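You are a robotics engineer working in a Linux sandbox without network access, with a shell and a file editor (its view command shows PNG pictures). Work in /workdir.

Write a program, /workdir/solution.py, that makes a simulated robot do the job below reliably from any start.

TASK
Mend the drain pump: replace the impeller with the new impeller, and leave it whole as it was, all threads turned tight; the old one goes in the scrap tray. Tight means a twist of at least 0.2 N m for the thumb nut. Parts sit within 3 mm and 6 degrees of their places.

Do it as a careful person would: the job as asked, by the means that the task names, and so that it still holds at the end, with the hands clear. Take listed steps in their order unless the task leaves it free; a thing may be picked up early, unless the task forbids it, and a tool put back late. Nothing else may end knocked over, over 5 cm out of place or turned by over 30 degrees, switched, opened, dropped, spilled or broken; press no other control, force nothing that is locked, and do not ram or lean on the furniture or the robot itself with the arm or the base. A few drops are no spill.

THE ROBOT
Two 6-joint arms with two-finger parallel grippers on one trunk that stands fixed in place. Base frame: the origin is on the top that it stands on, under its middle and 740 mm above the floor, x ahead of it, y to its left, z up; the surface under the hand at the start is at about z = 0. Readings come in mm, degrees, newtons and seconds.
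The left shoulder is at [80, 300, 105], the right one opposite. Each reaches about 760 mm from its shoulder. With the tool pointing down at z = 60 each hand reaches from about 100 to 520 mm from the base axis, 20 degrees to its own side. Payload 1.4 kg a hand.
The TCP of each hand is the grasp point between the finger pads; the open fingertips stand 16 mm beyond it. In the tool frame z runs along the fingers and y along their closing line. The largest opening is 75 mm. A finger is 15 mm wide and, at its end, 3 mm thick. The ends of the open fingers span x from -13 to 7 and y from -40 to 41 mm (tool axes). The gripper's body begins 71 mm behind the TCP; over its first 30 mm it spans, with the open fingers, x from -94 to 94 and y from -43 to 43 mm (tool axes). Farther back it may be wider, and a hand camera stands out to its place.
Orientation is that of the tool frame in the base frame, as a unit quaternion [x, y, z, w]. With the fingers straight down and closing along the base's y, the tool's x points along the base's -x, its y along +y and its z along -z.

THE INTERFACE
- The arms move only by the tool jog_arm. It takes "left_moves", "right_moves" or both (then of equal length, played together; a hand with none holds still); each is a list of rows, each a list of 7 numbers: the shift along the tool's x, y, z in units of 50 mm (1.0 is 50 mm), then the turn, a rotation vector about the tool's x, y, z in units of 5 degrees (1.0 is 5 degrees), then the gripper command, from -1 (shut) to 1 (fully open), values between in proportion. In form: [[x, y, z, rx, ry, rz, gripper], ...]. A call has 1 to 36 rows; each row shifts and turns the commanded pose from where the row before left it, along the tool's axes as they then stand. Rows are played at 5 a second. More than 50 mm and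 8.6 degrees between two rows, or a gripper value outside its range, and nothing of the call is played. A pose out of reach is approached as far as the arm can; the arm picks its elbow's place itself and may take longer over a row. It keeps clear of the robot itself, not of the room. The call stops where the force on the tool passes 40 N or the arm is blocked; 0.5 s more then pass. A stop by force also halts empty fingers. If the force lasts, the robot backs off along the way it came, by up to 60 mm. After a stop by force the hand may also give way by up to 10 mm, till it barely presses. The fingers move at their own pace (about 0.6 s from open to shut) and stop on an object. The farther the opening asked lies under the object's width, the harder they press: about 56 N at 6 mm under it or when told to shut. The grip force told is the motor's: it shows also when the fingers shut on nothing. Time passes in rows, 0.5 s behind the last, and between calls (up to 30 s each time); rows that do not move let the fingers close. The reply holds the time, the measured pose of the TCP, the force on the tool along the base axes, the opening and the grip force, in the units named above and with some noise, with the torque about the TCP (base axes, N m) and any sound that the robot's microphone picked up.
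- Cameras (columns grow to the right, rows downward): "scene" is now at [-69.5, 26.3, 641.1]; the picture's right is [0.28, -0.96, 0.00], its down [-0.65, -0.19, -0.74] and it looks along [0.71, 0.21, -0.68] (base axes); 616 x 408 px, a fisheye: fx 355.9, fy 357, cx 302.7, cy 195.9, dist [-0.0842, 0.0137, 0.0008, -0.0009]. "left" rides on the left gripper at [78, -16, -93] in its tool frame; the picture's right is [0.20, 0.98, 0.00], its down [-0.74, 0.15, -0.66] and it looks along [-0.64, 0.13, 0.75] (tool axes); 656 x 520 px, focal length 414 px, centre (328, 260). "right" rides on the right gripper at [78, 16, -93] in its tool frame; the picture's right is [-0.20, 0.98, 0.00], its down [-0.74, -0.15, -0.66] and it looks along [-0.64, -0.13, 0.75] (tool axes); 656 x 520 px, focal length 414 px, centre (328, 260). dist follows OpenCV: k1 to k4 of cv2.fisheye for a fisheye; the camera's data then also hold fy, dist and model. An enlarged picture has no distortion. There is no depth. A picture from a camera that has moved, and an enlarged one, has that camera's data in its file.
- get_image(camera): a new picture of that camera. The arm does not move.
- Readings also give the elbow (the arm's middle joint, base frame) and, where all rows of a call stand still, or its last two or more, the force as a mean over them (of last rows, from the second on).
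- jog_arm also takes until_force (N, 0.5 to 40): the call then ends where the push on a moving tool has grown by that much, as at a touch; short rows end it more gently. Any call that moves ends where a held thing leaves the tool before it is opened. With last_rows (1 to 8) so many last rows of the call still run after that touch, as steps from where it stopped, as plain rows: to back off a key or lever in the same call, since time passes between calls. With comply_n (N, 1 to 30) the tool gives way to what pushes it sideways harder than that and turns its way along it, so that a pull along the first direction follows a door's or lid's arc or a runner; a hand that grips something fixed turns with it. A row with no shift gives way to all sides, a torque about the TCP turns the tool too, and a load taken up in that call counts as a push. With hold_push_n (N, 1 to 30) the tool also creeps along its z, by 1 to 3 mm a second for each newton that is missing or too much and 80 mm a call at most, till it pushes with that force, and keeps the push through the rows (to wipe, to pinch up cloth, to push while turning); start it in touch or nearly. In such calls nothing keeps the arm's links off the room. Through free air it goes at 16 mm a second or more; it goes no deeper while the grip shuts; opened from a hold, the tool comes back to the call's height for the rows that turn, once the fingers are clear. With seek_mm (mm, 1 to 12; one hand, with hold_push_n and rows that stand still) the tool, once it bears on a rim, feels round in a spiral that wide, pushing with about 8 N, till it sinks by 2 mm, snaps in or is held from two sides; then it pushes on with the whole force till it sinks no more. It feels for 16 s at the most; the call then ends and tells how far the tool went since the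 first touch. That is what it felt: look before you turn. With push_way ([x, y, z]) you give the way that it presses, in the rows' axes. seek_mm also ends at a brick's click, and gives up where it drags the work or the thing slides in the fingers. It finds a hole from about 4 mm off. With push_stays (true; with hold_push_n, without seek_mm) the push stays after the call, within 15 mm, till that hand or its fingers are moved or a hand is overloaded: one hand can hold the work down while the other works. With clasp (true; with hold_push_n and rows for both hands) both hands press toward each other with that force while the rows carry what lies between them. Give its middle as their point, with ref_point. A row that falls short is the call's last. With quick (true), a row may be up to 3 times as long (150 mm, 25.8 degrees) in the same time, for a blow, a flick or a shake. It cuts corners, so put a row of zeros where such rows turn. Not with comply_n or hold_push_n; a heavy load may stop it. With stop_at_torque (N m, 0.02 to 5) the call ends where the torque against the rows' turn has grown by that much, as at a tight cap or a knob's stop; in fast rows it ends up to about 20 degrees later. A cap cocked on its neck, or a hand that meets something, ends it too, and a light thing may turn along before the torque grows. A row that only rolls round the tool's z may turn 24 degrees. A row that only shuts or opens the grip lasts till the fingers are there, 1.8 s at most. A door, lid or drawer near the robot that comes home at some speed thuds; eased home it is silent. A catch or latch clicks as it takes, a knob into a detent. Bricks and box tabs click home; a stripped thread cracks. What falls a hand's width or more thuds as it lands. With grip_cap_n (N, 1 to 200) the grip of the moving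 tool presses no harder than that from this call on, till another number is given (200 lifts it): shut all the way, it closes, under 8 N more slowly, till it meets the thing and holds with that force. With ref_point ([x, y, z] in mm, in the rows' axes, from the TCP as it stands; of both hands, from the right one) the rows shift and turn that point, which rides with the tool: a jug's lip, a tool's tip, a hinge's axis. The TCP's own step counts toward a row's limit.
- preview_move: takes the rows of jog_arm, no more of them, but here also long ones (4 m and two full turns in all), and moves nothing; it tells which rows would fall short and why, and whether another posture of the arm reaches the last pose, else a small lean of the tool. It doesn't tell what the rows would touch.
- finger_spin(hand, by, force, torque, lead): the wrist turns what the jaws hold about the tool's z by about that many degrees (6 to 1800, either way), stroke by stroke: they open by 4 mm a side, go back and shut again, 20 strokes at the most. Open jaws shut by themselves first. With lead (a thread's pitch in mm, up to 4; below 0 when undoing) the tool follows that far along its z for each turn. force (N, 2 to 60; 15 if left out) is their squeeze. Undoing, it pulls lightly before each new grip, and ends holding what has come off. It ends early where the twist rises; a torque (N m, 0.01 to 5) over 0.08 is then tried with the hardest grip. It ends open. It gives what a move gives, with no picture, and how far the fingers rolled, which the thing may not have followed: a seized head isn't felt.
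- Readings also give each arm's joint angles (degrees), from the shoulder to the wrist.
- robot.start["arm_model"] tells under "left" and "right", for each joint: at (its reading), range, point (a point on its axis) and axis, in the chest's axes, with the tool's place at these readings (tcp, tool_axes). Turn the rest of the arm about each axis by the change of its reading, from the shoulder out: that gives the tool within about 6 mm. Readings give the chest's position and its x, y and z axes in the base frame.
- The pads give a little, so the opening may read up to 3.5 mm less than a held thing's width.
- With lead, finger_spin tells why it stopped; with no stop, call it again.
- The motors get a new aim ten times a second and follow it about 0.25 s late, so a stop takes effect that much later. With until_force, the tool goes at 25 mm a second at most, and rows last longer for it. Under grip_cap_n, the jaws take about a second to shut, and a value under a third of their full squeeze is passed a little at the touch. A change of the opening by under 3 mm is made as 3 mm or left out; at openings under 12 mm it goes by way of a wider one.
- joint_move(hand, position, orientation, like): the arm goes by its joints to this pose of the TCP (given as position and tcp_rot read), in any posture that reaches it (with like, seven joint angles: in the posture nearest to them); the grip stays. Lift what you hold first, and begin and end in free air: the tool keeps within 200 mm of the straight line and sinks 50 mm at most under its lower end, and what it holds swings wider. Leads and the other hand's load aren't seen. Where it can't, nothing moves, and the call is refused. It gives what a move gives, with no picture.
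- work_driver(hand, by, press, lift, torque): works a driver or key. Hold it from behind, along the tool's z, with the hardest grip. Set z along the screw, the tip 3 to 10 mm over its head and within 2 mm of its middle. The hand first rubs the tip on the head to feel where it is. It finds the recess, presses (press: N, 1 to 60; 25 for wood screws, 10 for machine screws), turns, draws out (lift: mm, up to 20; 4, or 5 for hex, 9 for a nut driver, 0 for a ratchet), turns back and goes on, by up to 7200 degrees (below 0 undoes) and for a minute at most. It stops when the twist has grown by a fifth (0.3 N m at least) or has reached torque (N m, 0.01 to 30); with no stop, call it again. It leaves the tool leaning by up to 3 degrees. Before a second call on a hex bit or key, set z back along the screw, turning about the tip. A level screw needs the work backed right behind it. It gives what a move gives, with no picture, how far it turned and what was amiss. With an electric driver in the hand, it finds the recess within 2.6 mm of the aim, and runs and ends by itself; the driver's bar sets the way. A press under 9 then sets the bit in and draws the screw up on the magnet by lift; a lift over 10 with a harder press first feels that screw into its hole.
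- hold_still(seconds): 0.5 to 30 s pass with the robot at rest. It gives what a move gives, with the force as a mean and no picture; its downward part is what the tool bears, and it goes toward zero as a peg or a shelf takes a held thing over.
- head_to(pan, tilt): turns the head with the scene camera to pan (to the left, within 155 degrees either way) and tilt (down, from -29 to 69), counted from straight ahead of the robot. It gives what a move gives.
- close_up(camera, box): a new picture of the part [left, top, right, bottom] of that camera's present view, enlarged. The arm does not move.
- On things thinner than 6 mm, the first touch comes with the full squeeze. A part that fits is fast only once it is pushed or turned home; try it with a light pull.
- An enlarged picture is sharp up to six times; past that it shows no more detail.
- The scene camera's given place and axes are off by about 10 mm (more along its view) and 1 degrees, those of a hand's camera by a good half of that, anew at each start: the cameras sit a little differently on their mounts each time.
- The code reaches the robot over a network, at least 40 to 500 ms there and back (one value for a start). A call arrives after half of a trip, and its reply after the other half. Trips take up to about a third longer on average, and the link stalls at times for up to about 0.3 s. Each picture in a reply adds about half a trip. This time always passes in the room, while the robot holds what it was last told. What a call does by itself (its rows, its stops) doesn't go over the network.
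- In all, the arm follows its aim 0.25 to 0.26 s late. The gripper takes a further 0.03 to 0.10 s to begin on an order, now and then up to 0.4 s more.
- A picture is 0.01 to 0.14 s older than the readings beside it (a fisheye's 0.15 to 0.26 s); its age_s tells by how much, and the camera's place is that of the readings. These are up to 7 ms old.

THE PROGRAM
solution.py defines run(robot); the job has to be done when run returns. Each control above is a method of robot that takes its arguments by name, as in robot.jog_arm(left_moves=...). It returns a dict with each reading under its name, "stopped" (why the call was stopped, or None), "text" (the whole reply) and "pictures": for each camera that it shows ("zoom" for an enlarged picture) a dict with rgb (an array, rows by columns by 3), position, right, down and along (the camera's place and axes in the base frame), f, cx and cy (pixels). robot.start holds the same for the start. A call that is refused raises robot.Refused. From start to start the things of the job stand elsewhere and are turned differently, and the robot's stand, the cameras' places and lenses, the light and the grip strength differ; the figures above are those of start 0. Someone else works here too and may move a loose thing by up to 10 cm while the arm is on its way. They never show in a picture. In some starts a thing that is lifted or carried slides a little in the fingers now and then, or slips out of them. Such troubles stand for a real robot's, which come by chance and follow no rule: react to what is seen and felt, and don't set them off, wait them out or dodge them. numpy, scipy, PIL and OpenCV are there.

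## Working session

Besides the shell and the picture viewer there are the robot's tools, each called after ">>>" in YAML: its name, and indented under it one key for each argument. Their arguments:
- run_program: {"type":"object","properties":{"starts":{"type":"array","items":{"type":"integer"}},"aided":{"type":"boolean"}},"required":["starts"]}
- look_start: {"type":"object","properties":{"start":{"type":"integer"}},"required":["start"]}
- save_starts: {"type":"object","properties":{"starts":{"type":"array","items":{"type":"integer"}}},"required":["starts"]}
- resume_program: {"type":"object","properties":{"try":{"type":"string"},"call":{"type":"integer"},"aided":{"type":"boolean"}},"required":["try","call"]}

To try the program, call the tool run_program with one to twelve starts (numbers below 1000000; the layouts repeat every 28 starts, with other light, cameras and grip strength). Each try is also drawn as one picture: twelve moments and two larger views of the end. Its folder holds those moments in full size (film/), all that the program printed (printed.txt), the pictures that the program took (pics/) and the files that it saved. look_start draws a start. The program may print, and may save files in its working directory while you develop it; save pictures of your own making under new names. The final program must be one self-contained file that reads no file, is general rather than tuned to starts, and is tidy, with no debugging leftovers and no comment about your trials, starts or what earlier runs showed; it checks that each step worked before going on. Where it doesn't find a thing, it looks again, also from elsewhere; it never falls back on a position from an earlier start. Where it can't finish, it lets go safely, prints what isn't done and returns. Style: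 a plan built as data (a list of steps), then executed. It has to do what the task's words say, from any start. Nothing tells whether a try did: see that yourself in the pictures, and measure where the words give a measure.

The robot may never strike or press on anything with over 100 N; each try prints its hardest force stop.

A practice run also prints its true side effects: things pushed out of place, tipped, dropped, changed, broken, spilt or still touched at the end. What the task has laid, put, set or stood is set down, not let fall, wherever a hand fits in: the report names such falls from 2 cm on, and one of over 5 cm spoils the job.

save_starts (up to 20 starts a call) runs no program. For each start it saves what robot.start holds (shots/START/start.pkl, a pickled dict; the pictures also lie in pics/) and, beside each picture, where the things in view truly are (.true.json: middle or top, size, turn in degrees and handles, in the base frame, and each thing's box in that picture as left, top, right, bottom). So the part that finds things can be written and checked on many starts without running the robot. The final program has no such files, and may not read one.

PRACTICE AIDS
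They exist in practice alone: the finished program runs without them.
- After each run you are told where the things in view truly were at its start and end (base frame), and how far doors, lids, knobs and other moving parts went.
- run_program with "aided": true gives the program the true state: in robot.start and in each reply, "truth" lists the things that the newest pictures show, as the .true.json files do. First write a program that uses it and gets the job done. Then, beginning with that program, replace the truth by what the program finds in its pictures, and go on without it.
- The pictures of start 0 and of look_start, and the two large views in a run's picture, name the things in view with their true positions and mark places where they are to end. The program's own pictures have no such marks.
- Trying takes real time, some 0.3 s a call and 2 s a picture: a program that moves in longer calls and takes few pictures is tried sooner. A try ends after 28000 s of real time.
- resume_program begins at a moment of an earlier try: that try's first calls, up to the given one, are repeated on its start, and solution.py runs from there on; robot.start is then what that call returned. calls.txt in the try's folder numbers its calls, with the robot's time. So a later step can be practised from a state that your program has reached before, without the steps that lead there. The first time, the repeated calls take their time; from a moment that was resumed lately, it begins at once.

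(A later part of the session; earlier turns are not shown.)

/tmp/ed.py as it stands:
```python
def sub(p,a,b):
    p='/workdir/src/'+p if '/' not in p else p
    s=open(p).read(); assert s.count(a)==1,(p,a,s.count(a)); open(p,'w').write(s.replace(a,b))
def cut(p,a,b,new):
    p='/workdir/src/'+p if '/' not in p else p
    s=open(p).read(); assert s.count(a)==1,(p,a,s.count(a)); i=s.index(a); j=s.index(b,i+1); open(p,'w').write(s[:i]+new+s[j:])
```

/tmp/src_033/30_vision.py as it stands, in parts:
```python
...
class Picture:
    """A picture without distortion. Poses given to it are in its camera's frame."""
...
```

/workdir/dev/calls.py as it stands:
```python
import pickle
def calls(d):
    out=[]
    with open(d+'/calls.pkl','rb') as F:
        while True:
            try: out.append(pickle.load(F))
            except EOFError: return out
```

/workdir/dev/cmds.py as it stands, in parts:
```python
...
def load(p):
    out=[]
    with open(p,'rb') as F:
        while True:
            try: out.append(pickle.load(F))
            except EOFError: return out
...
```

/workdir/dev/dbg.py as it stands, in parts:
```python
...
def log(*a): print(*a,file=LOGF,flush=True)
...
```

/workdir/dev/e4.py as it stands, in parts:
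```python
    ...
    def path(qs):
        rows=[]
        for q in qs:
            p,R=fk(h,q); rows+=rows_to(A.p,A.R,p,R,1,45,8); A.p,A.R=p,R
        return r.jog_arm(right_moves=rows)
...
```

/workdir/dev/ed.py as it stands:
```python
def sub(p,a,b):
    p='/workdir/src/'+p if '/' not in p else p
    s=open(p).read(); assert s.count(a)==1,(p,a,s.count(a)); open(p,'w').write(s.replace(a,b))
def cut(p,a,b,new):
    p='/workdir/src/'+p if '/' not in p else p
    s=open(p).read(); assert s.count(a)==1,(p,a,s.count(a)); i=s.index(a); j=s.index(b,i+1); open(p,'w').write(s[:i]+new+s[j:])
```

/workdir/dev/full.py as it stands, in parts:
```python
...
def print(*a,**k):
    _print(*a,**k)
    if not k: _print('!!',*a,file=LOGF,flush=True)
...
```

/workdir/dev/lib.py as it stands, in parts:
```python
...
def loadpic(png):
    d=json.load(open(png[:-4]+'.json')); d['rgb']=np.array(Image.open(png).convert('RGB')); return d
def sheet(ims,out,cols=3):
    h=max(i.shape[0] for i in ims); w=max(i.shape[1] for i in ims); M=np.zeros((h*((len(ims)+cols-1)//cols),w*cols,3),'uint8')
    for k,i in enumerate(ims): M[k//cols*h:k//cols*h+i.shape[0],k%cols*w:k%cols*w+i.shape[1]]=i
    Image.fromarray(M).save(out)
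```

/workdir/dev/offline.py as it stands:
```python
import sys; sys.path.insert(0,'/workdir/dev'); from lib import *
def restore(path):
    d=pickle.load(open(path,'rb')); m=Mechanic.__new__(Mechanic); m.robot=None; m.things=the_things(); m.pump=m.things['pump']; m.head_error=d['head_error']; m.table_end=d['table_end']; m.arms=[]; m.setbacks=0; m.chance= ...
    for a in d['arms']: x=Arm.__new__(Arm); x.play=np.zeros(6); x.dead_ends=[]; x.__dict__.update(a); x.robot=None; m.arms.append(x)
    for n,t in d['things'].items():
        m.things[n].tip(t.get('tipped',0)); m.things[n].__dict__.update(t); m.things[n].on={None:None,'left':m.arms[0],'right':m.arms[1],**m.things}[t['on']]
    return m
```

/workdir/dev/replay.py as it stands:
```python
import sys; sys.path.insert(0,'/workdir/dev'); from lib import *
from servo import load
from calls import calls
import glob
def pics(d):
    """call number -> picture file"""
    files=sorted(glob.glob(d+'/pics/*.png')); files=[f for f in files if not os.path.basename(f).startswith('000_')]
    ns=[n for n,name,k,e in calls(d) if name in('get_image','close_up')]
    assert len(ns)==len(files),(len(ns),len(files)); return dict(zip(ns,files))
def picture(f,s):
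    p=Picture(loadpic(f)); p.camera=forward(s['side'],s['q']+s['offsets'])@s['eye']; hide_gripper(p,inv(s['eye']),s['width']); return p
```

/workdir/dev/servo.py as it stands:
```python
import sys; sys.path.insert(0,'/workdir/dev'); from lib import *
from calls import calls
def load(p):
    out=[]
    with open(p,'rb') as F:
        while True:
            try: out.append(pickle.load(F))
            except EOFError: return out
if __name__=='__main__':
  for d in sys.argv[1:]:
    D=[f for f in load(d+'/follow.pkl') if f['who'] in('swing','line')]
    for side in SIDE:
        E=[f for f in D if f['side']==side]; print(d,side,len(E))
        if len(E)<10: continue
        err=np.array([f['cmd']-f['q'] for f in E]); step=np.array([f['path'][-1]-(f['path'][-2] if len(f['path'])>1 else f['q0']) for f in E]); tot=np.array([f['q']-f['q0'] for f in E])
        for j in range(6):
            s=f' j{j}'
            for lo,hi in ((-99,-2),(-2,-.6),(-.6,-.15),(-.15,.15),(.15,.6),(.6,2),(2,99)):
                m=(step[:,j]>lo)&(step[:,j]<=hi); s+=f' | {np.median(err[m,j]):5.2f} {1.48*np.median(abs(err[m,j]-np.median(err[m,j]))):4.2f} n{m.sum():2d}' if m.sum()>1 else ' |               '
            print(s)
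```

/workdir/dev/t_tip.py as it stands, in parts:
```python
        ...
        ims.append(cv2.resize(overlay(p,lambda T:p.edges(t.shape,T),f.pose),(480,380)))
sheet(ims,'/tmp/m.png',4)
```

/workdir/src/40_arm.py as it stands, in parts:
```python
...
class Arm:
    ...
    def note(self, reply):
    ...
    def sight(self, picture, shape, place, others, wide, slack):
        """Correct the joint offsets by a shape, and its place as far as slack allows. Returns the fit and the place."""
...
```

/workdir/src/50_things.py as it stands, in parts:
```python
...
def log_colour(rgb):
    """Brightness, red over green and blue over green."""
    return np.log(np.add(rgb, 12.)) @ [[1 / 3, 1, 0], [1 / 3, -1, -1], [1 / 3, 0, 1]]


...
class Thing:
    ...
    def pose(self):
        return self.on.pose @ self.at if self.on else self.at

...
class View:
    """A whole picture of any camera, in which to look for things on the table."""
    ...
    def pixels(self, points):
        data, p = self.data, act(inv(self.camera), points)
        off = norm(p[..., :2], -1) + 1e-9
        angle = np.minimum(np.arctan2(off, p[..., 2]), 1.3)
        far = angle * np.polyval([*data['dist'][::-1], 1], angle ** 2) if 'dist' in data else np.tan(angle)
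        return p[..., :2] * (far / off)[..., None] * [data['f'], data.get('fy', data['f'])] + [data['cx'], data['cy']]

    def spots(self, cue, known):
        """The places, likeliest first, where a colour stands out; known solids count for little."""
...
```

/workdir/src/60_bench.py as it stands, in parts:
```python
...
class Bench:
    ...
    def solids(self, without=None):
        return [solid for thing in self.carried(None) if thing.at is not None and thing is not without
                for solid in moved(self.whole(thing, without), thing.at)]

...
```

```bash
cd /workdir && cat dev/lib.py; grep -nE "^====|^!!|search_view|get_image|close_up|head_to" runs/034_start11/log.txt | sed -n '/STEP 99/,$p' | cut -c1-200 | head -70
```

```text
import glob,sys
_src=''.join(open(f).read() for f in sorted(glob.glob('/workdir/src/*.py')))
exec(compile(_src,'src','exec'))
import pickle,time,os,json
from PIL import Image
np.set_printoptions(precision=2,suppress=True,linewidth=200)
def overlay(pic,edges_at,T,scale=1):
    im=cv2.resize((255*(pic.rgb/255.)**.8).astype('uint8'),None,fx=scale,fy=scale,interpolation=cv2.INTER_CUBIC)
    e=edges_at(T)
    if len(e.points):
        g,w=pic.match(e,2); ok=(norm(g-e.pixels,1)<1)&(w>0)
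        for p,o in zip(e.pixels,ok): cv2.circle(im,tuple(int(x) for x in ((p+.5)*scale-.5)*16),12,(0,255,0) if o else (255,0,255),-1,cv2.LINE_AA,4)
    return im
def view(path):
    d=pickle.load(open(path,'rb')); p=Picture(d['data']); p.camera=d['camera']; p.hidden=d['hidden']; p.d=d; return p
def loadpic(png):
    d=json.load(open(png[:-4]+'.json')); d['rgb']=np.array(Image.open(png).convert('RGB')); return d
def sheet(ims,out,cols=3):
    h=max(i.shape[0] for i in ims); w=max(i.shape[1] for i in ims); M=np.zeros((h*((len(ims)+cols-1)//cols),w*cols,3),'uint8')
    for k,i in enumerate(ims): M[k//cols*h:k//cols*h+i.shape[0],k%cols*w:k%cols*w+i.shape[1]]=i
    Image.fromarray(M).save(out)
279:==== STEP 99 drop first thumb nut at call 129 t244.1 wall 383
286:#132 get_image {'camera': 'left'}
289:#134 get_image {'camera': 'left'}
292:#136 get_image {'camera': 'left'}
299:#141 get_image {'camera': 'left'}
314:==== STEP 99 find first thumb nut at call 146 t267.2 wall 420
315:#147 get_image {'camera': 'left'}
316:  > search_view first thumb nut left  
317:#148 close_up {'camera': 'left', 'box': [234, 225, 312, 303]}
326:#149 close_up {'camera': 'left', 'box': [92, 249, 171, 327]}
335:#150 close_up {'camera': 'left', 'box': [0, 270, 74, 345]}
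344:#151 close_up {'camera': 'left', 'box': [0, 238, 101, 339]}
353:  < search_view 0.6372530692737008
357:!! first thumb nut seen tipped 90 [ 272. -611.] truth [([129.0, -106.0, 8.0], 180)]
358:==== STEP 99 stand up first thumb nut at call 151 t267.2 wall 485
366:#155 get_image {'camera': 'right'}
369:!! stand up first thumb nut: the first thumb nut is not where it was
374:#156 get_image {'camera': 'right'}
375:  > search_view first thumb nut right  
376:#157 close_up {'camera': 'right', 'box': [223, 347, 396, 520]}
385:#158 close_up {'camera': 'right', 'box': [168, 0, 432, 263]}
394:#159 close_up {'camera': 'right', 'box': [241, 362, 398, 520]}
403:#160 close_up {'camera': 'right', 'box': [214, 302, 410, 498]}
412:  < search_view 0.6463414634146342
418:#163 get_image {'camera': 'right'}
422:#165 get_image {'camera': 'right'}
425:!! stand up first thumb nut: the first thumb nut is not where it was
431:#167 get_image {'camera': 'right'}
432:  > search_view first thumb nut right  
433:#168 close_up {'camera': 'right', 'box': [154, 0, 483, 328]}
442:#169 close_up {'camera': 'right', 'box': [304, 214, 480, 390]}
451:#170 close_up {'camera': 'right', 'box': [508, 196, 656, 343]}
460:  < search_view 0.6910788451355917
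462:!! stand up first thumb nut: no hand can get at the fallen first thumb nut
469:!! stand up first thumb nut: no hand can get at the fallen first thumb nut
475:!! stand up first thumb nut: no hand can get at the fallen first thumb nut
481:!! stand up first thumb nut: no hand can get at the fallen first thumb nut
487:!! stand up first thumb nut: no hand can get at the fallen first thumb nut
493:!! stand up first thumb nut: no hand can get at the fallen first thumb nut
499:!! stand up first thumb nut: no hand can get at the fallen first thumb nut
505:!! stand up first thumb nut: no hand can get at the fallen first thumb nut
511:!! stand up first thumb nut: no hand can get at the fallen first thumb nut
517:!! stand up first thumb nut: no hand can get at the fallen first thumb nut
521:!!    stood up False truth [([129.0, -106.0, 8.0], 180)]
```

```bash
cd /workdir && cat > dev/searchset.py <<'EOF'
# collects the search views of a run: picture, camera pose, close-ups
import sys; sys.path.insert(0,'/workdir/dev')
from replay import *
import re
def views(d):
    P=pics(d); C=list(calls(d)); out=[]
    for i,(n,name,k,e) in enumerate(C):
        if name=='get_image' and i+1<len(C) and C[i+1][1]=='close_up':
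            z=[]; j=i+1
            while j<len(C) and C[j][1]=='close_up': z.append(C[j][0]); j+=1
            out.append((n,k['camera'],z,e.get('truth')))
    return P,out
if __name__=='__main__':
    ims=[]
    for s in (0,1,3,4,8,11):
        d=f'/workdir/runs/034_start{s}'; P,V=views(d)
        for n,cam,z,tr in V:
            if n<100: continue
            print(s,n,cam,len(z),[(t['name'][:7],t['centre'],t['tilt']) for t in tr or [] if ('nut' in t['name'] or 'new' in t['name']) and t['centre'][2]<60])
EOF
python dev/searchset.py
```

```text
0 133 left 4 [('new imp', [130.0, -131.0, 12.0], 0), ('thumb n', [46.0, -185.0, 13.0], 86)]
0 142 right 4 [('new imp', [130.0, -131.0, 12.0], 0), ('thumb n', [46.0, -186.0, 13.0], 90)]
0 149 scene 4 [('new imp', [130.0, -131.0, 12.0], 0), ('thumb n', [46.0, -186.0, 13.0], 90)]
1 133 right 4 [('new imp', [84.0, 70.0, 12.0], 0), ('thumb n', [116.0, 28.0, 8.0], 180)]
1 139 right 4 [('new imp', [84.0, 70.0, 12.0], 0), ('thumb n', [116.0, 28.0, 8.0], 180)]
1 148 left 4 [('new imp', [140.0, 139.0, 12.0], 0), ('thumb n', [116.0, 28.0, 8.0], 180)]
1 171 left 4 [('new imp', [154.0, -89.0, 12.0], 0), ('thumb n', [116.0, 28.0, 8.0], 180)]
1 178 right 4 [('new imp', [154.0, -89.0, 12.0], 0), ('thumb n', [116.0, 28.0, 8.0], 180)]
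1 200 left 3 []
1 232 left 4 [('new imp', [154.0, -89.0, 12.0], 0), ('thumb n', [124.0, 91.0, 13.0], 90)]
1 237 left 4 [('new imp', [154.0, -89.0, 12.0], 0), ('thumb n', [124.0, 91.0, 13.0], 90)]
1 244 right 4 [('new imp', [154.0, -89.0, 12.0], 0), ('thumb n', [124.0, 91.0, 13.0], 90)]
1 251 scene 4 [('new imp', [154.0, -89.0, 12.0], 0), ('thumb n', [124.0, 91.0, 13.0], 90)]
1 284 left 4 [('new imp', [154.0, -89.0, 12.0], 0), ('thumb n', [126.0, 103.0, 8.0], 0)]
1 292 right 4 [('new imp', [154.0, -89.0, 12.0], 0), ('thumb n', [126.0, 103.0, 8.0], 0)]
1 299 scene 4 [('new imp', [154.0, -89.0, 12.0], 0), ('thumb n', [126.0, 103.0, 8.0], 0)]
1 324 right 1 [('new imp', [132.0, -47.0, 13.0], 127), ('thumb n', [126.0, 103.0, 8.0], 0)]
1 354 right 1 [('new imp', [135.0, -58.0, 13.0], 127), ('thumb n', [126.0, 103.0, 8.0], 0)]
1 389 left 4 [('new imp', [109.0, -64.0, 13.0], 127), ('thumb n', [126.0, 103.0, 8.0], 0)]
1 412 left 1 [('new imp', [109.0, -64.0, 13.0], 127), ('thumb n', [131.0, 22.0, 8.0], 0)]
1 419 right 1 [('new imp', [109.0, -64.0, 13.0], 127), ('thumb n', [131.0, 22.0, 8.0], 0)]
1 425 left 4 [('new imp', [109.0, -64.0, 13.0], 127), ('thumb n', [131.0, 22.0, 8.0], 0)]
1 432 left 4 [('new imp', [109.0, -64.0, 13.0], 127), ('thumb n', [131.0, 22.0, 8.0], 0)]
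1 440 scene 1 [('new imp', [109.0, -64.0, 13.0], 127), ('thumb n', [131.0, 22.0, 8.0], 0)]
1 473 right 1 [('new imp', [87.0, -76.0, 13.0], 127), ('thumb n', [131.0, 22.0, 8.0], 0)]
1 506 right 4 [('new imp', [98.0, -74.0, 13.0], 127), ('thumb n', [131.0, 22.0, 8.0], 0)]
1 513 left 1 [('new imp', [98.0, -74.0, 13.0], 127), ('thumb n', [131.0, 22.0, 8.0], 0)]
1 543 left 1 [('new imp', [84.0, -57.0, 13.0], 127), ('thumb n', [131.0, 22.0, 8.0], 0)]
1 576 left 1 [('new imp', [91.0, 78.0, 13.0], 127), ('thumb n', [131.0, 22.0, 8.0], 0)]
1 611 left 1 [('new imp', [131.0, 118.0, 12.0], 0), ('thumb n', [131.0, 22.0, 8.0], 0)]
1 616 left 4 [('new imp', [131.0, 118.0, 12.0], 0), ('thumb n', [131.0, 22.0, 8.0], 0)]
1 638 left 4 [('new imp', [107.0, -64.0, 12.0], 0), ('thumb n', [131.0, 22.0, 8.0], 0)]
1 659 left 4 [('new imp', [107.0, -64.0, 12.0], 0), ('thumb n', [210.0, 96.0, 19.0], 90)]
1 665 left 4 [('new imp', [107.0, -64.0, 12.0], 0), ('thumb n', [210.0, 96.0, 19.0], 90)]
1 672 right 4 [('new imp', [107.0, -64.0, 12.0], 0), ('thumb n', [210.0, 96.0, 19.0], 90)]
1 681 left 4 [('new imp', [107.0, -64.0, 12.0], 0), ('thumb n', [210.0, 96.0, 19.0], 90)]
1 687 left 4 [('new imp', [107.0, -64.0, 12.0], 0), ('thumb n', [210.0, 96.0, 19.0], 90)]
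1 694 scene 4 [('new imp', [107.0, -64.0, 12.0], 0), ('thumb n', [210.0, 96.0, 19.0], 90)]
1 700 scene 4 [('new imp', [107.0, -64.0, 12.0], 0), ('thumb n', [210.0, 96.0, 19.0], 90)]
1 706 scene 4 [('new imp', [107.0, -64.0, 12.0], 0), ('thumb n', [210.0, 96.0, 19.0], 90)]
1 712 scene 4 [('new imp', [107.0, -64.0, 12.0], 0), ('thumb n', [210.0, 96.0, 19.0], 90)]
1 718 scene 4 [('new imp', [107.0, -64.0, 12.0], 0), ('thumb n', [210.0, 96.0, 19.0], 90)]
1 724 scene 4 [('new imp', [107.0, -64.0, 12.0], 0), ('thumb n', [210.0, 96.0, 19.0], 90)]
1 730 left 4 [('new imp', [107.0, -64.0, 12.0], 0), ('thumb n', [210.0, 96.0, 19.0], 90)]
1 739 right 4 [('new imp', [107.0, -64.0, 12.0], 0), ('thumb n', [210.0, 96.0, 19.0], 90)]
1 745 right 4 [('new imp', [107.0, -64.0, 12.0], 0), ('thumb n', [210.0, 96.0, 19.0], 90)]
1 752 scene 4 [('new imp', [107.0, -64.0, 12.0], 0), ('thumb n', [210.0, 96.0, 19.0], 90)]
1 758 scene 4 [('new imp', [107.0, -64.0, 12.0], 0), ('thumb n', [210.0, 96.0, 19.0], 90)]
1 764 scene 4 [('new imp', [107.0, -64.0, 12.0], 0), ('thumb n', [210.0, 96.0, 19.0], 90)]
1 770 scene 4 [('new imp', [107.0, -64.0, 12.0], 0), ('thumb n', [210.0, 96.0, 19.0], 90)]
1 776 scene 4 [('new imp', [107.0, -64.0, 12.0], 0), ('thumb n', [210.0, 96.0, 19.0], 90)]
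1 782 scene 4 [('new imp', [107.0, -64.0, 12.0], 0), ('thumb n', [210.0, 96.0, 19.0], 90)]
1 788 left 4 [('new imp', [107.0, -64.0, 12.0], 0), ('thumb n', [210.0, 96.0, 19.0], 90)]
1 795 right 4 [('new imp', [107.0, -64.0, 12.0], 0), ('thumb n', [210.0, 96.0, 19.0], 90)]
1 804 left 3 [('new imp', [107.0, -64.0, 12.0], 0), ('thumb n', [210.0, 96.0, 19.0], 90)]
1 809 left 4 [('new imp', [107.0, -64.0, 12.0], 0), ('thumb n', [210.0, 96.0, 19.0], 90)]
1 816 scene 4 [('new imp', [107.0, -64.0, 12.0], 0), ('thumb n', [210.0, 96.0, 19.0], 90)]
1 822 scene 4 [('new imp', [107.0, -64.0, 12.0], 0), ('thumb n', [210.0, 96.0, 19.0], 90)]
1 828 scene 4 [('new imp', [107.0, -64.0, 12.0], 0), ('thumb n', [210.0, 96.0, 19.0], 90)]
1 834 scene 4 [('new imp', [107.0, -64.0, 12.0], 0), ('thumb n', [210.0, 96.0, 19.0], 90)]
1 840 scene 4 [('new imp', [107.0, -64.0, 12.0], 0), ('thumb n', [210.0, 96.0, 19.0], 90)]
1 846 scene 4 [('new imp', [107.0, -64.0, 12.0], 0), ('thumb n', [210.0, 96.0, 19.0], 90)]
1 852 left 4 [('new imp', [107.0, -64.0, 12.0], 0), ('thumb n', [210.0, 96.0, 19.0], 90)]
1 861 right 2 [('new imp', [107.0, -64.0, 12.0], 0), ('thumb n', [210.0, 96.0, 19.0], 90)]
1 865 right 4 [('new imp', [107.0, -64.0, 12.0], 0), ('thumb n', [210.0, 96.0, 19.0], 90)]
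1 872 scene 4 [('new imp', [107.0, -64.0, 12.0], 0), ('thumb n', [210.0, 96.0, 19.0], 90)]
1 878 scene 4 [('new imp', [107.0, -64.0, 12.0], 0), ('thumb n', [210.0, 96.0, 19.0], 90)]
1 884 scene 4 [('new imp', [107.0, -64.0, 12.0], 0), ('thumb n', [210.0, 96.0, 19.0], 90)]
1 890 scene 4 [('new imp', [107.0, -64.0, 12.0], 0), ('thumb n', [210.0, 96.0, 19.0], 90)]
1 896 scene 4 [('new imp', [107.0, -64.0, 12.0], 0), ('thumb n', [210.0, 96.0, 19.0], 90)]
1 902 scene 4 [('new imp', [107.0, -64.0, 12.0], 0), ('thumb n', [210.0, 96.0, 19.0], 90)]
1 908 left 4 [('new imp', [107.0, -64.0, 12.0], 0), ('thumb n', [210.0, 96.0, 19.0], 90)]
1 917 right 4 [('new imp', [107.0, -64.0, 12.0], 0), ('thumb n', [210.0, 96.0, 19.0], 90)]
1 924 scene 4 [('new imp', [107.0, -64.0, 12.0], 0), ('thumb n', [210.0, 96.0, 19.0], 90)]
1 930 scene 4 [('new imp', [107.0, -64.0, 12.0], 0), ('thumb n', [210.0, 96.0, 19.0], 90)]
1 936 scene 4 [('new imp', [107.0, -64.0, 12.0], 0), ('thumb n', [210.0, 96.0, 19.0], 90)]
1 942 scene 4 [('new imp', [107.0, -64.0, 12.0], 0), ('thumb n', [210.0, 96.0, 19.0], 90)]
1 948 scene 4 [('new imp', [107.0, -64.0, 12.0], 0), ('thumb n', [210.0, 96.0, 19.0], 90)]
1 954 scene 4 [('new imp', [107.0, -64.0, 12.0], 0), ('thumb n', [210.0, 96.0, 19.0], 90)]
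1 960 left 4 [('new imp', [107.0, -64.0, 12.0], 0), ('thumb n', [210.0, 96.0, 19.0], 90)]
1 967 right 4 [('new imp', [107.0, -64.0, 12.0], 0), ('thumb n', [210.0, 96.0, 19.0], 90)]
1 974 left 4 [('new imp', [107.0, -64.0, 12.0], 0), ('thumb n', [210.0, 96.0, 19.0], 90)]
3 137 left 4 []
3 172 right 4 [('new imp', [46.0, -100.0, 12.0], 0), ('thumb n', [289.0, -92.0, 13.0], 90)]
3 206 right 4 [('new imp', [46.0, -100.0, 12.0], 0), ('thumb n', [305.0, -110.0, 13.0], 90)]
3 240 right 4 [('new imp', [46.0, -100.0, 12.0], 0), ('thumb n', [312.0, -120.0, 8.0], 0)]
3 246 right 2 [('new imp', [46.0, -100.0, 12.0], 0), ('thumb n', [312.0, -120.0, 8.0], 0)]
3 265 right 4 [('new imp', [142.0, 71.0, 12.0], 0), ('thumb n', [312.0, -120.0, 8.0], 0)]
3 272 left 4 [('new imp', [142.0, 71.0, 12.0], 0), ('thumb n', [312.0, -120.0, 8.0], 0)]
3 279 right 4 [('new imp', [142.0, 71.0, 12.0], 0), ('thumb n', [312.0, -120.0, 8.0], 0)]
3 301 right 4 []
3 324 left 1 []
3 358 right 2 []
3 367 right 1 [('new imp', [129.0, -27.0, 12.0], 0), ('thumb n', [279.0, -111.0, 8.0], 180)]
3 387 right 4 [('new imp', [129.0, -27.0, 12.0], 0), ('thumb n', [135.0, 58.0, 13.0], 90)]
3 394 left 4 [('new imp', [129.0, -27.0, 12.0], 0), ('thumb n', [135.0, 58.0, 13.0], 90)]
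3 433 right 1 [('new imp', [129.0, -27.0, 12.0], 0), ('thumb n', [117.0, 48.0, 8.0], 0)]
3 452 right 4 [('new imp', [135.0, 4.0, 12.0], 0), ('thumb n', [117.0, 48.0, 8.0], 0)]
3 458 right 4 [('new imp', [135.0, 4.0, 12.0], 0), ('thumb n', [117.0, 48.0, 8.0], 0)]
3 480 left 4 [('new imp', [135.0, 4.0, 12.0], 0), ('thumb n', [139.0, 50.0, 8.0], 180)]
4 130 right 3 [('new imp', [96.0, -176.0, 12.0], 0), ('thumb n', [167.0, -76.0, 10.0], 39)]
4 135 right 4 [('new imp', [96.0, -176.0, 12.0], 0), ('thumb n', [167.0, -76.0, 10.0], 39)]
8 140 left 1 [('new imp', [82.0, -53.0, 12.0], 0), ('thumb n', [133.0, 24.0, 8.0], 0)]
8 162 right 4 [('new imp', [140.0, -51.0, 12.0], 0), ('thumb n', [133.0, 24.0, 8.0], 0)]
8 186 left 1 [('new imp', [140.0, -51.0, 12.0], 0), ('thumb n', [135.0, 39.0, 8.0], 0)]
8 207 right 4 [('new imp', [135.0, -46.0, 12.0], 0), ('thumb n', [135.0, 39.0, 8.0], 0)]
8 229 left 4 [('new imp', [135.0, -46.0, 12.0], 0), ('thumb n', [189.0, 6.0, 11.0], 165)]
8 235 left 4 [('new imp', [135.0, -46.0, 12.0], 0), ('thumb n', [189.0, 6.0, 11.0], 165)]
8 242 right 4 [('new imp', [135.0, -46.0, 12.0], 0), ('thumb n', [189.0, 6.0, 11.0], 165)]
8 251 left 3 [('new imp', [135.0, -46.0, 12.0], 0), ('thumb n', [189.0, 6.0, 11.0], 165)]
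8 256 left 4 [('new imp', [135.0, -46.0, 12.0], 0), ('thumb n', [189.0, 6.0, 11.0], 165)]
8 263 scene 4 [('new imp', [135.0, -46.0, 12.0], 0), ('thumb n', [189.0, 6.0, 11.0], 165)]
8 269 scene 4 [('new imp', [135.0, -46.0, 12.0], 0), ('thumb n', [189.0, 6.0, 11.0], 165)]
8 275 scene 4 [('new imp', [135.0, -46.0, 12.0], 0), ('thumb n', [189.0, 6.0, 11.0], 165)]
8 281 scene 4 [('new imp', [135.0, -46.0, 12.0], 0), ('thumb n', [189.0, 6.0, 11.0], 165)]
8 287 scene 4 [('new imp', [135.0, -46.0, 12.0], 0), ('thumb n', [189.0, 6.0, 11.0], 165)]
8 293 scene 4 [('new imp', [135.0, -46.0, 12.0], 0), ('thumb n', [189.0, 6.0, 11.0], 165)]
8 299 left 4 [('new imp', [135.0, -46.0, 12.0], 0), ('thumb n', [189.0, 6.0, 11.0], 165)]
8 306 right 4 [('new imp', [135.0, -46.0, 12.0], 0), ('thumb n', [189.0, 6.0, 11.0], 165)]
8 313 left 4 [('new imp', [135.0, -46.0, 12.0], 0), ('thumb n', [189.0, 6.0, 11.0], 165)]
8 320 right 4 [('new imp', [135.0, -46.0, 12.0], 0), ('thumb n', [189.0, 6.0, 11.0], 165)]
8 326 right 3 [('new imp', [135.0, -46.0, 12.0], 0), ('thumb n', [189.0, 6.0, 11.0], 165)]
11 147 left 4 [('new imp', [251.0, -79.0, 12.0], 0), ('thumb n', [129.0, -106.0, 8.0], 180)]
11 156 right 4 [('new imp', [251.0, -79.0, 12.0], 0), ('thumb n', [129.0, -106.0, 8.0], 180)]
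11 167 right 3 [('new imp', [251.0, -79.0, 12.0], 0), ('thumb n', [129.0, -106.0, 8.0], 180)]
```

```bash
cd /workdir && cat > dev/mkset.py <<'EOF'
# builds dev/searchset.pkl: each search view with its camera pose as the program had it, its close-ups and the truth
import sys; sys.path.insert(0,'/workdir/dev')
from searchset import *
from offline import restore
def allof(f):
    out=[]
    with open(f,'rb') as F:
        while True:
            try: out.append(pickle.load(F))
            except EOFError: return out
out=[]
for d in sys.argv[2:]:
    P,V=views(d); C={n:(name,k,e) for n,name,k,e in calls(d)}; S=allof(d+'/sight.pkl')
    m=restore(d+'/step5.pkl')
    text=open(d+'/log.txt').read()
    for n,cam,z,tr in V:
        if n<100: continue
        who=re.findall(r'> search_view (.*?) (?:left|right|scene)\s*\n#%d '%(n+1),text)
        data=loadpic(P[n])
        if cam=='scene': camera=m.head_error@Picture(data).camera
        else:
            arm=[a for a in m.arms if a.side==cam][0]
            last=max(k for k in C if k<n and cam+'_position' in C[k][2]); arm.note(C[last][2])
            s=[s for s in S if s['side']==cam and s['n']<n]
            if s: arm.offsets=s[-1]['offsets']
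            camera=arm.pose@arm.eye
        if not tr:
            k=min((k for k in C if C[k][2].get('truth')),key=lambda k:abs(k-n)); tr=C[k][2]['truth']
        out.append(dict(run=d,n=n,name=cam,file=P[n],camera=camera,zooms=[(P[k],C[k][1]['box']) for k in z],truth=tr,who=who[0] if who else None,
                        width=C[last][2][cam+'_width'] if cam!='scene' else 0,eye=None if cam=='scene' else arm.eye))
pickle.dump(out,open(sys.argv[1],'wb')); print(len(out))
EOF
python dev/mkset.py dev/searchset.pkl runs/034_start{0,1,3,4,8,11}
cat > /tmp/show.py <<'EOF'
import sys; sys.path.insert(0,'/workdir/dev')
from lib import *
from offline import restore
S=pickle.load(open('/workdir/dev/searchset.pkl','rb'))
ims=[]
for st,n in eval(sys.argv[1]):
    e=[e for e in S if e['run'].endswith(f'start{st}') and e['n']==n][0]
    v=View.__new__(View); v.name=e['name']; v.data=loadpic(e['file']); v.camera=e['camera']; v.size=np.array(v.data['rgb'].shape[1::-1])
    m=restore(e['run']+'/step5.pkl'); t=m.things[e['who']]
    im=v.data['rgb'].copy()
    for x in e['truth']:
        if x['name']==e['who'].replace('first ','') and x['centre'][2]<60: cv2.circle(im,tuple(v.pixels(np.array(x['centre'])).astype(int).tolist()),28,(0,255,0),1)
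    for k,s in enumerate(v.spots(t.cue,m.solids(t))[:6]): cv2.putText(im,str(k),tuple(v.pixels(s).astype(int).tolist()),0,.6,(255,0,255),2)
    cv2.putText(im,f'{st} {n} {e["name"]}',(5,20),0,.6,(255,0,0),2); ims.append(im)
sheet(ims,'/tmp/m.png',3)
EOF
python /tmp/show.py "[(0,133),(1,133),(1,659),(4,130),(4,135),(8,229),(11,147),(1,232),(3,480)]"
```

```text
125
```

View /tmp/m.png

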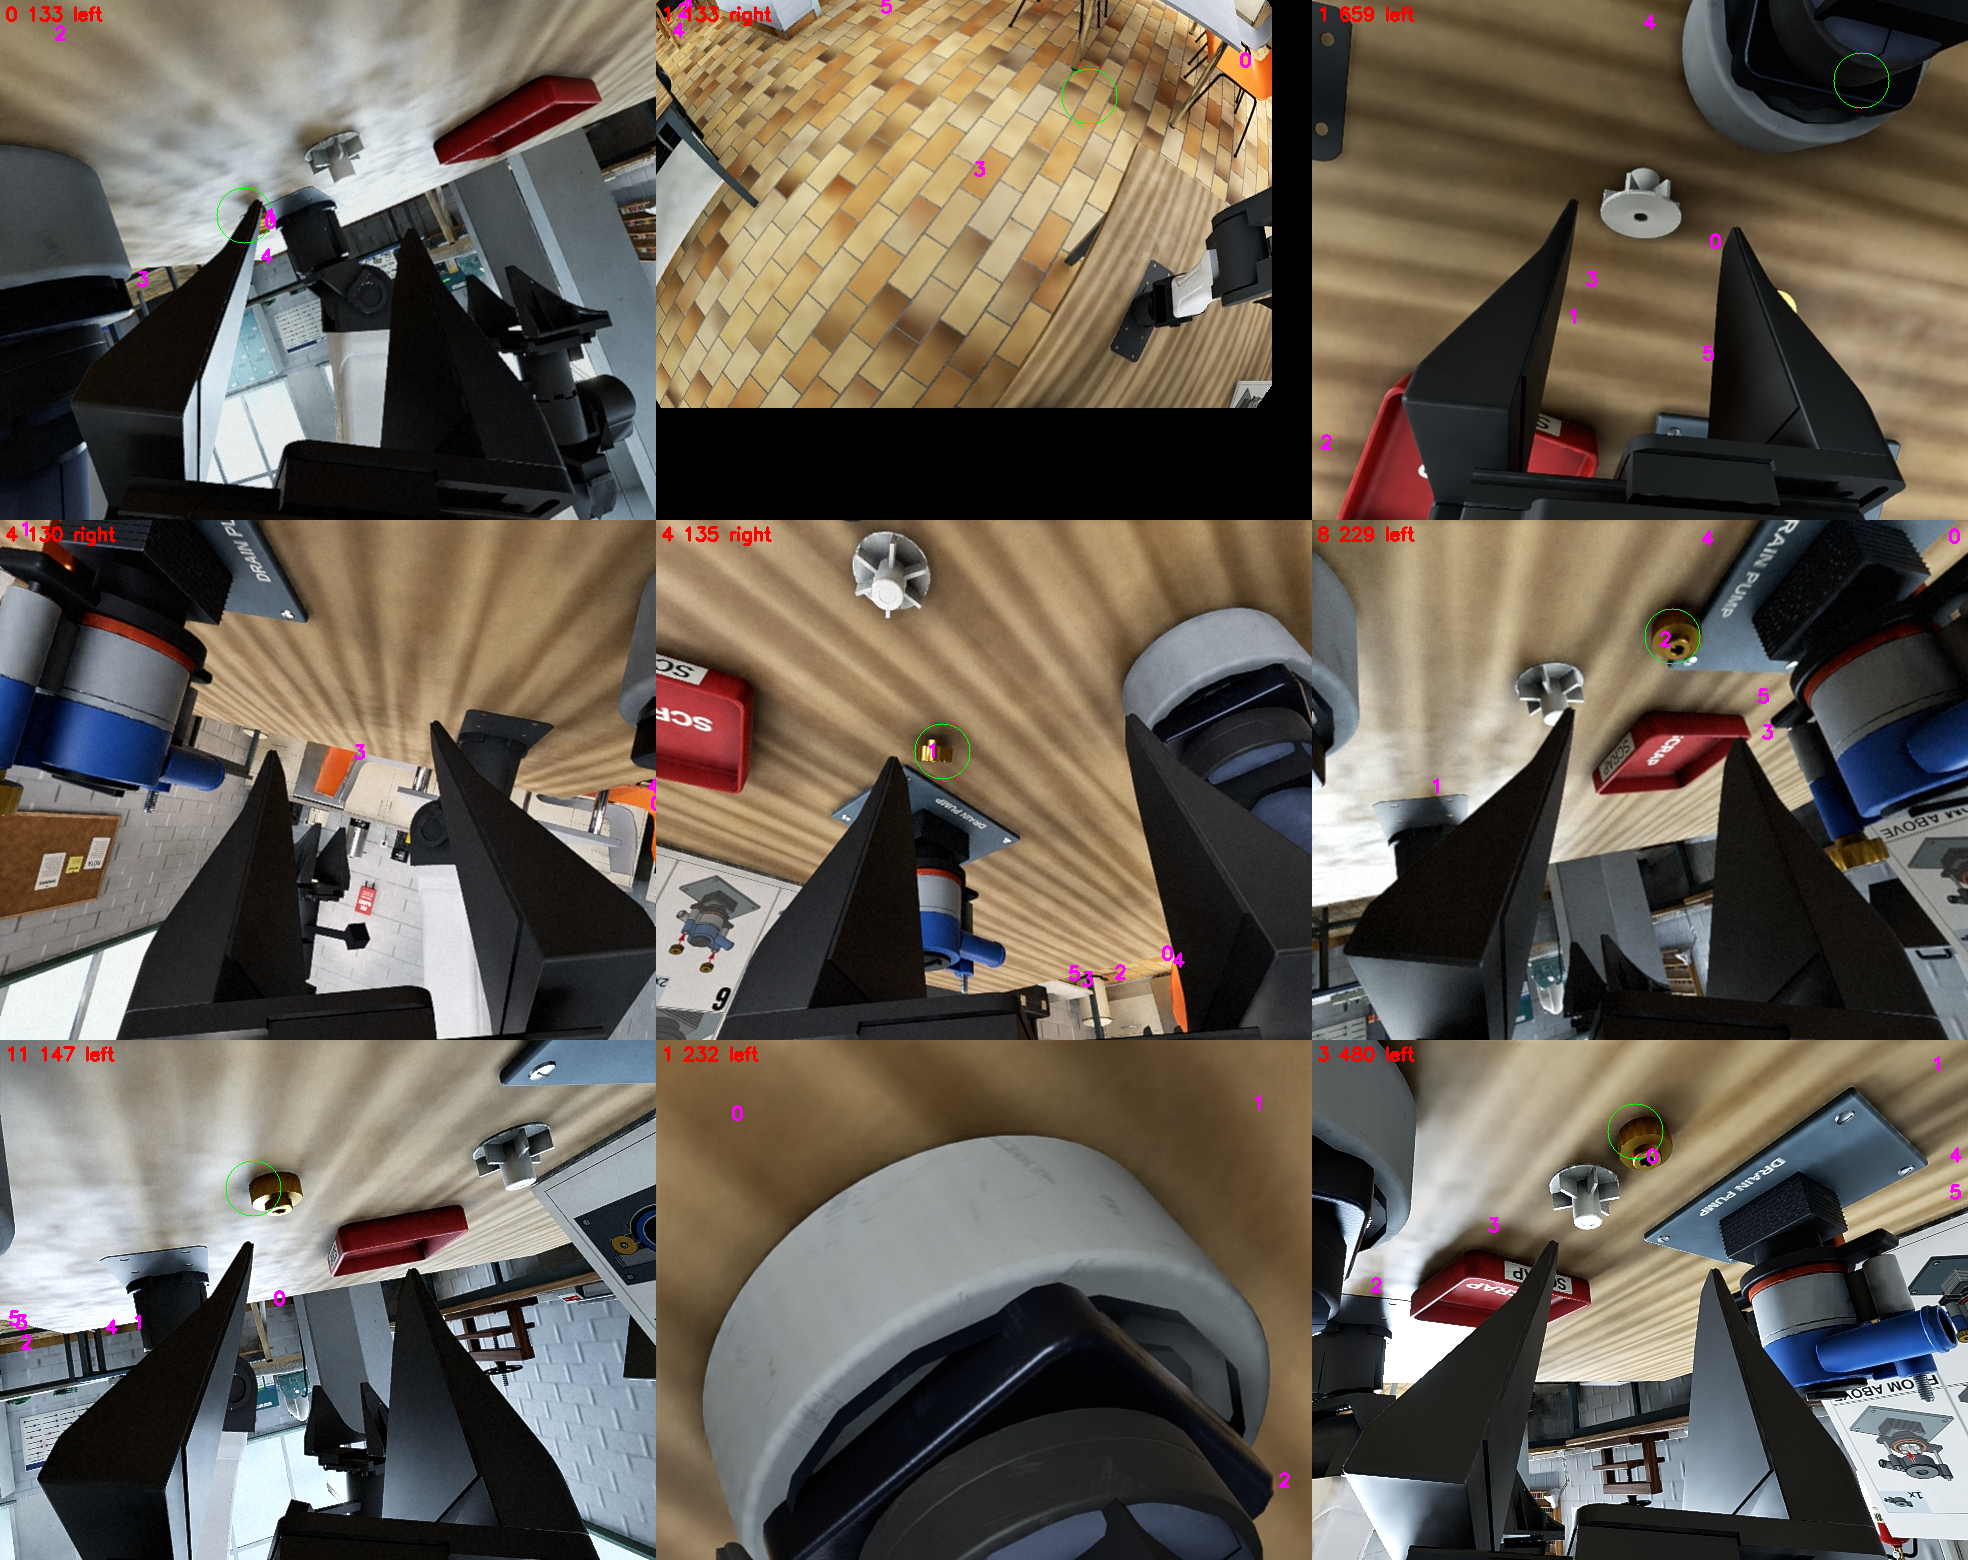

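```bash
cd /workdir && ls runs/034_start1/pics | sed -n '1,6p;195,206p;$p'; python - <<'EOF'
import sys; sys.path.insert(0,'dev')
from ed import *
s=open('dev/replay.py').read()
s=s.replace("files=sorted(glob.glob(d+'/pics/*.png'));","files=sorted(glob.glob(d+'/pics/*.png'),key=lambda f:int(os.path.basename(f).split('_')[0]));")
open('dev/replay.py','w').write(s)
EOF
python dev/mkset.py dev/searchset.pkl runs/034_start{0,1,3,4,8,11}; python /tmp/show.py "[(1,133),(1,139),(1,232),(1,237),(1,244),(1,251),(1,389),(1,659),(1,665)]"
```

```text
000_left.json
000_left.png
000_right.json
000_right.png
000_scene.json
000_scene.png
219_zoom.json
219_zoom.png
220_zoom.json
220_zoom.png
222_zoom.json
222_zoom.png
227_left.json
227_left.png
229_left.json
229_left.png
231_left.json
231_left.png
999_zoom.png
125
```

View /tmp/m.png

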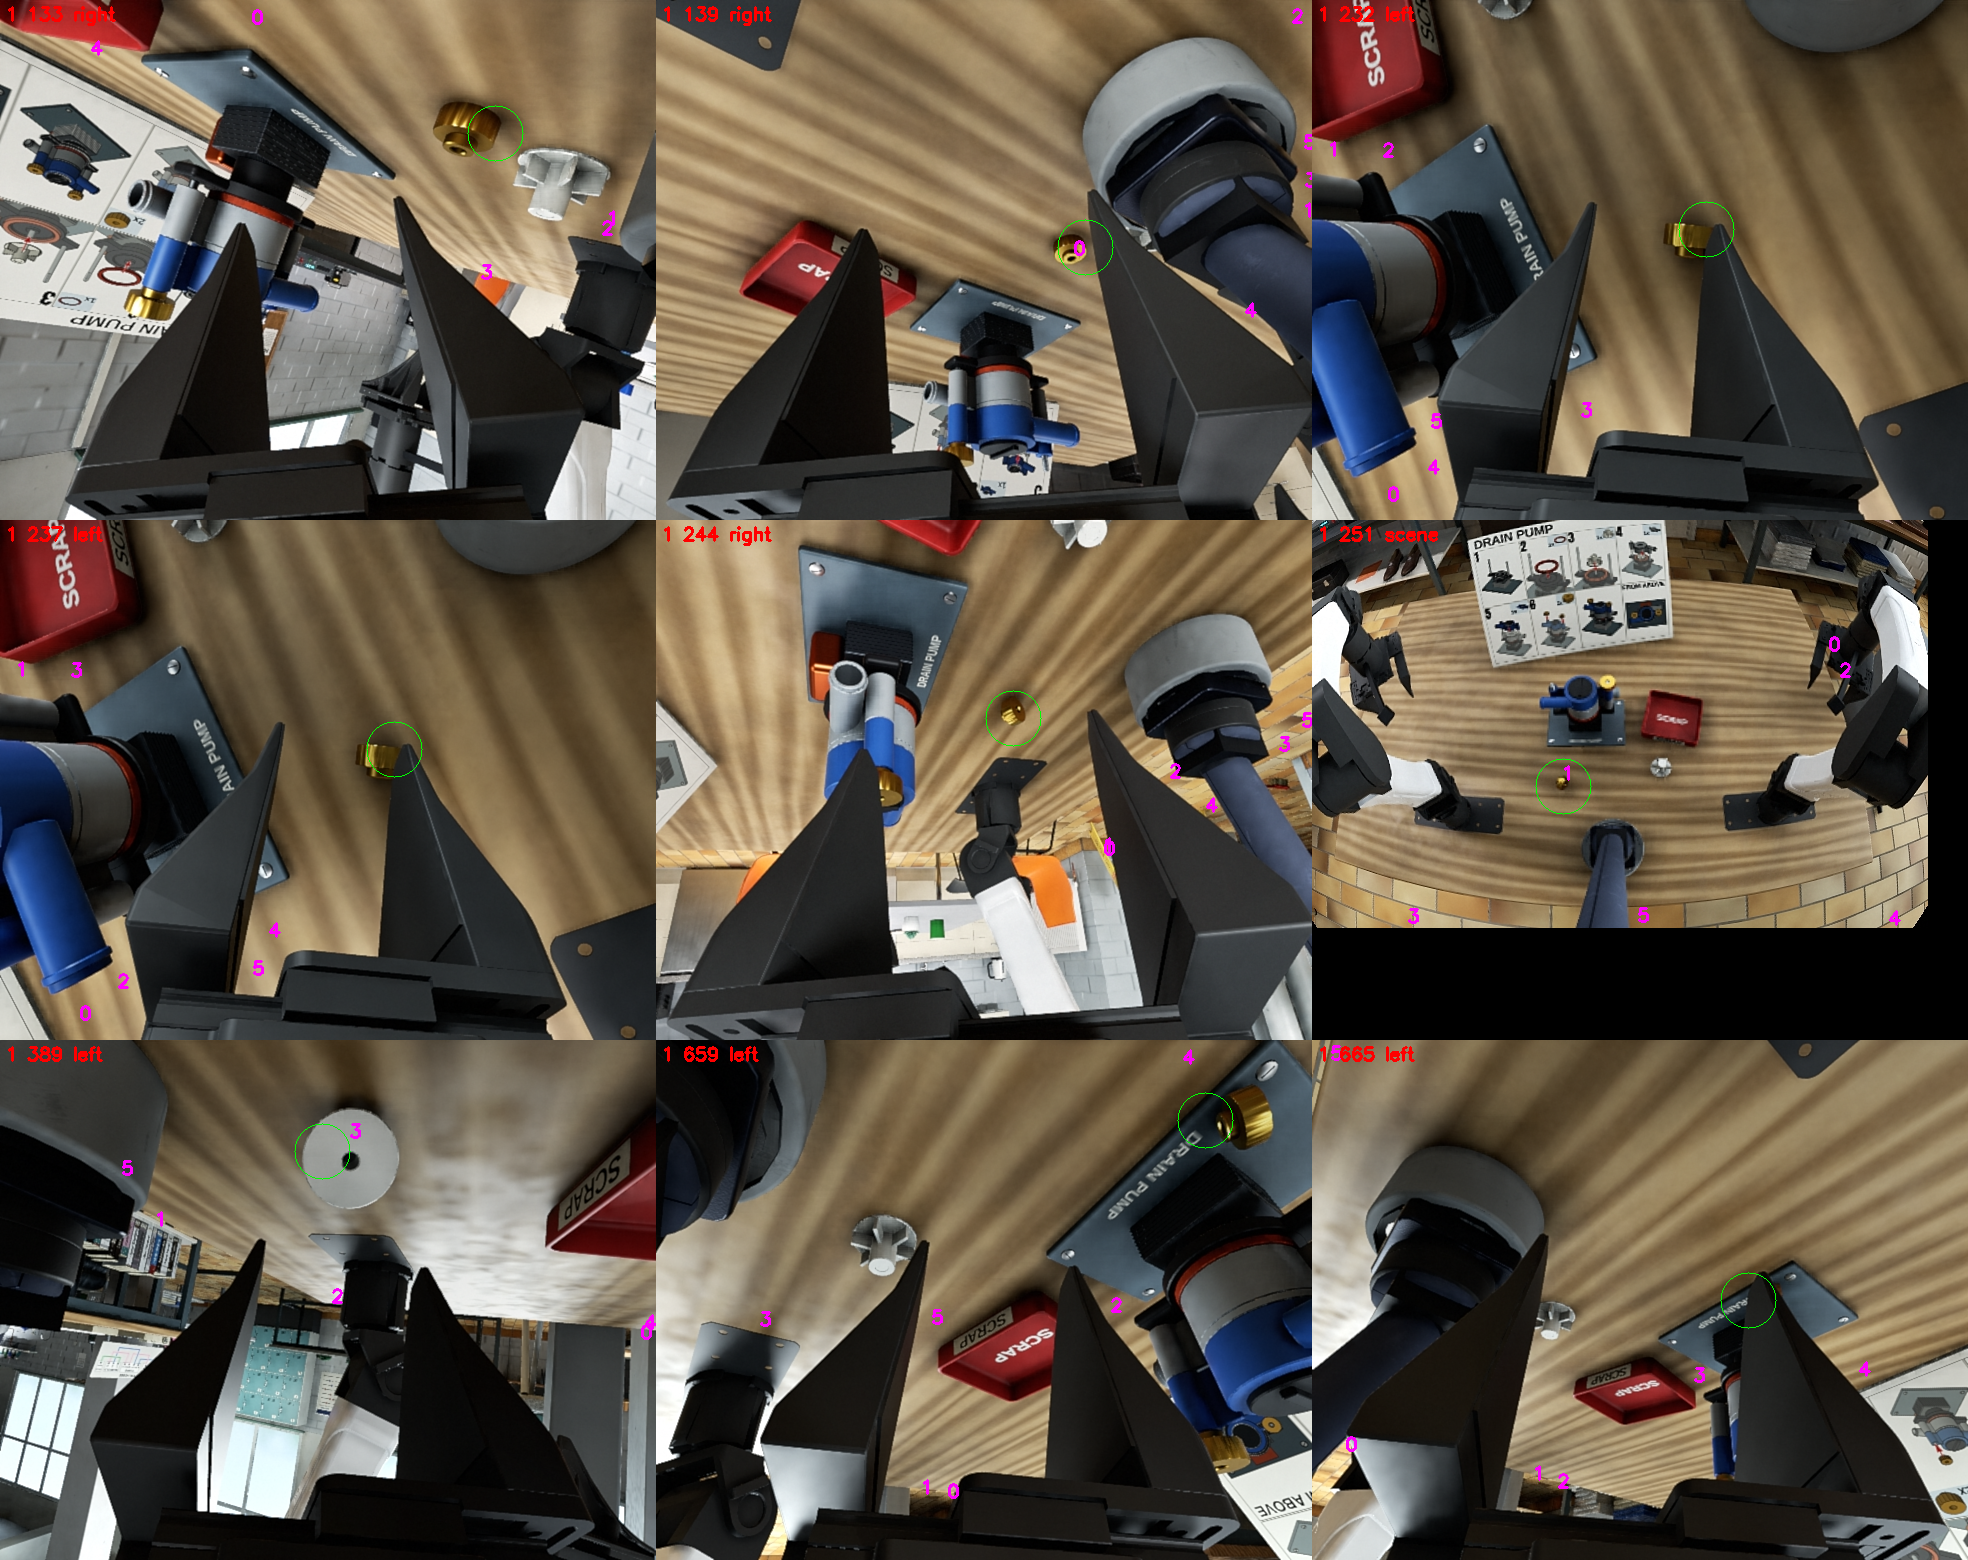

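```bash
cd /workdir && cat > /tmp/col.py <<'EOF'
import sys; sys.path.insert(0,'/workdir/dev')
from lib import *
S=pickle.load(open('/workdir/dev/searchset.pkl','rb'))
ims=[]
for st,n in [(1,133),(1,139),(1,244),(1,251),(1,659),(4,135),(8,229),(11,147),(3,480),(0,149),(3,387),(8,263)]:
    e=[e for e in S if e['run'].endswith(f'start{st}') and e['n']==n][0]
    v=View.__new__(View); v.name=e['name']; v.data=loadpic(e['file']); v.camera=e['camera']
    x=[x for x in e['truth'] if 'nut' in x['name'] and x['centre'][2]<60][0]
    u,w=v.pixels(np.array(x['centre'])).astype(int); r=70 if e['name']!='scene' else 25
    c=np.pad(v.data['rgb'],((r,r),(r,r),(0,0)))[w:w+2*r,u:u+2*r]
    L=log_colour(c); 
    m=L[...,2]<np.median(L[...,2])-.35
    print(st,n,'wood',np.median(L.reshape(-1,3),0),'nut',m.sum(),np.percentile(L[m],[15,50,85],axis=0).T.round(2).tolist() if m.any() else '',np.median(c[m],0))
    g=np.uint8(np.clip(-L[...,2]*170,0,255))
    ims.append(np.hstack([cv2.resize(c,(280,280)),cv2.resize(np.dstack([g]*3),(280,280))]))
sheet(ims,'/tmp/m.png',3)
EOF
python /tmp/col.py
```

```text
1 133 wood [ 4.83  0.18 -0.31] nut 2392 [[3.46, 3.84, 4.36], [0.28, 0.42, 0.53], [-1.29, -1.05, -0.76]] [81. 48.  6.]
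1 139 wood [ 4.65  0.13 -0.23] nut 630 [[3.39, 4.22, 5.07], [0.14, 0.3, 0.55], [-1.18, -0.84, -0.66]] [107.  76.  21.]
1 244 wood [ 4.79  0.18 -0.35] nut 424 [[3.59, 3.79, 4.45], [0.23, 0.46, 0.5], [-1.32, -1.12, -0.84]] [76. 45.  6.]
1 251 wood [ 4.63  0.17 -0.31] nut 95 [[3.38, 3.83, 4.44], [0.21, 0.31, 0.44], [-1.16, -0.92, -0.73]] [68. 46.  8.]
1 659 wood [ 4.12  0.   -0.12] nut 2417 [[3.33, 3.86, 4.62], [0.15, 0.26, 0.42], [-1.19, -0.82, -0.51]] [72. 48. 10.]
4 135 wood [ 4.76  0.18 -0.27] nut 471 [[3.62, 3.86, 4.37], [0.25, 0.36, 0.44], [-1.31, -1.03, -0.77]] [76. 50.  9.]
8 229 wood [ 4.8   0.12 -0.23] nut 1684 [[3.36, 4.06, 4.56], [0.19, 0.26, 0.53], [-1.07, -0.85, -0.71]] [83.  60.5 16. ]
11 147 wood [ 5.27  0.   -0.02] nut 1301 [[3.22, 3.56, 3.86], [0.36, 0.44, 0.52], [-1.25, -0.95, -0.58]] [56. 31.  3.]
3 480 wood [ 4.78  0.12 -0.25] nut 2026 [[3.43, 3.88, 4.42], [0.18, 0.35, 0.53], [-1.25, -0.95, -0.76]] [80. 52.  8.]
0 149 wood [ 4.47  0.14 -0.27] nut 76 [[3.39, 3.85, 4.41], [0.18, 0.26, 0.38], [-1.3, -0.85, -0.69]] [67.  48.  12.5]
3 387 wood [ 4.96  0.06 -0.27] nut 1326 [[4.07, 4.39, 4.64], [0.12, 0.16, 0.22], [-1.13, -0.88, -0.67]] [108.  87.  31.]
8 263 wood [ 4.42  0.13 -0.25] nut 129 [[3.45, 3.7, 3.92], [0.25, 0.28, 0.32], [-1.03, -0.88, -0.73]] [54. 37.  8.]
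```

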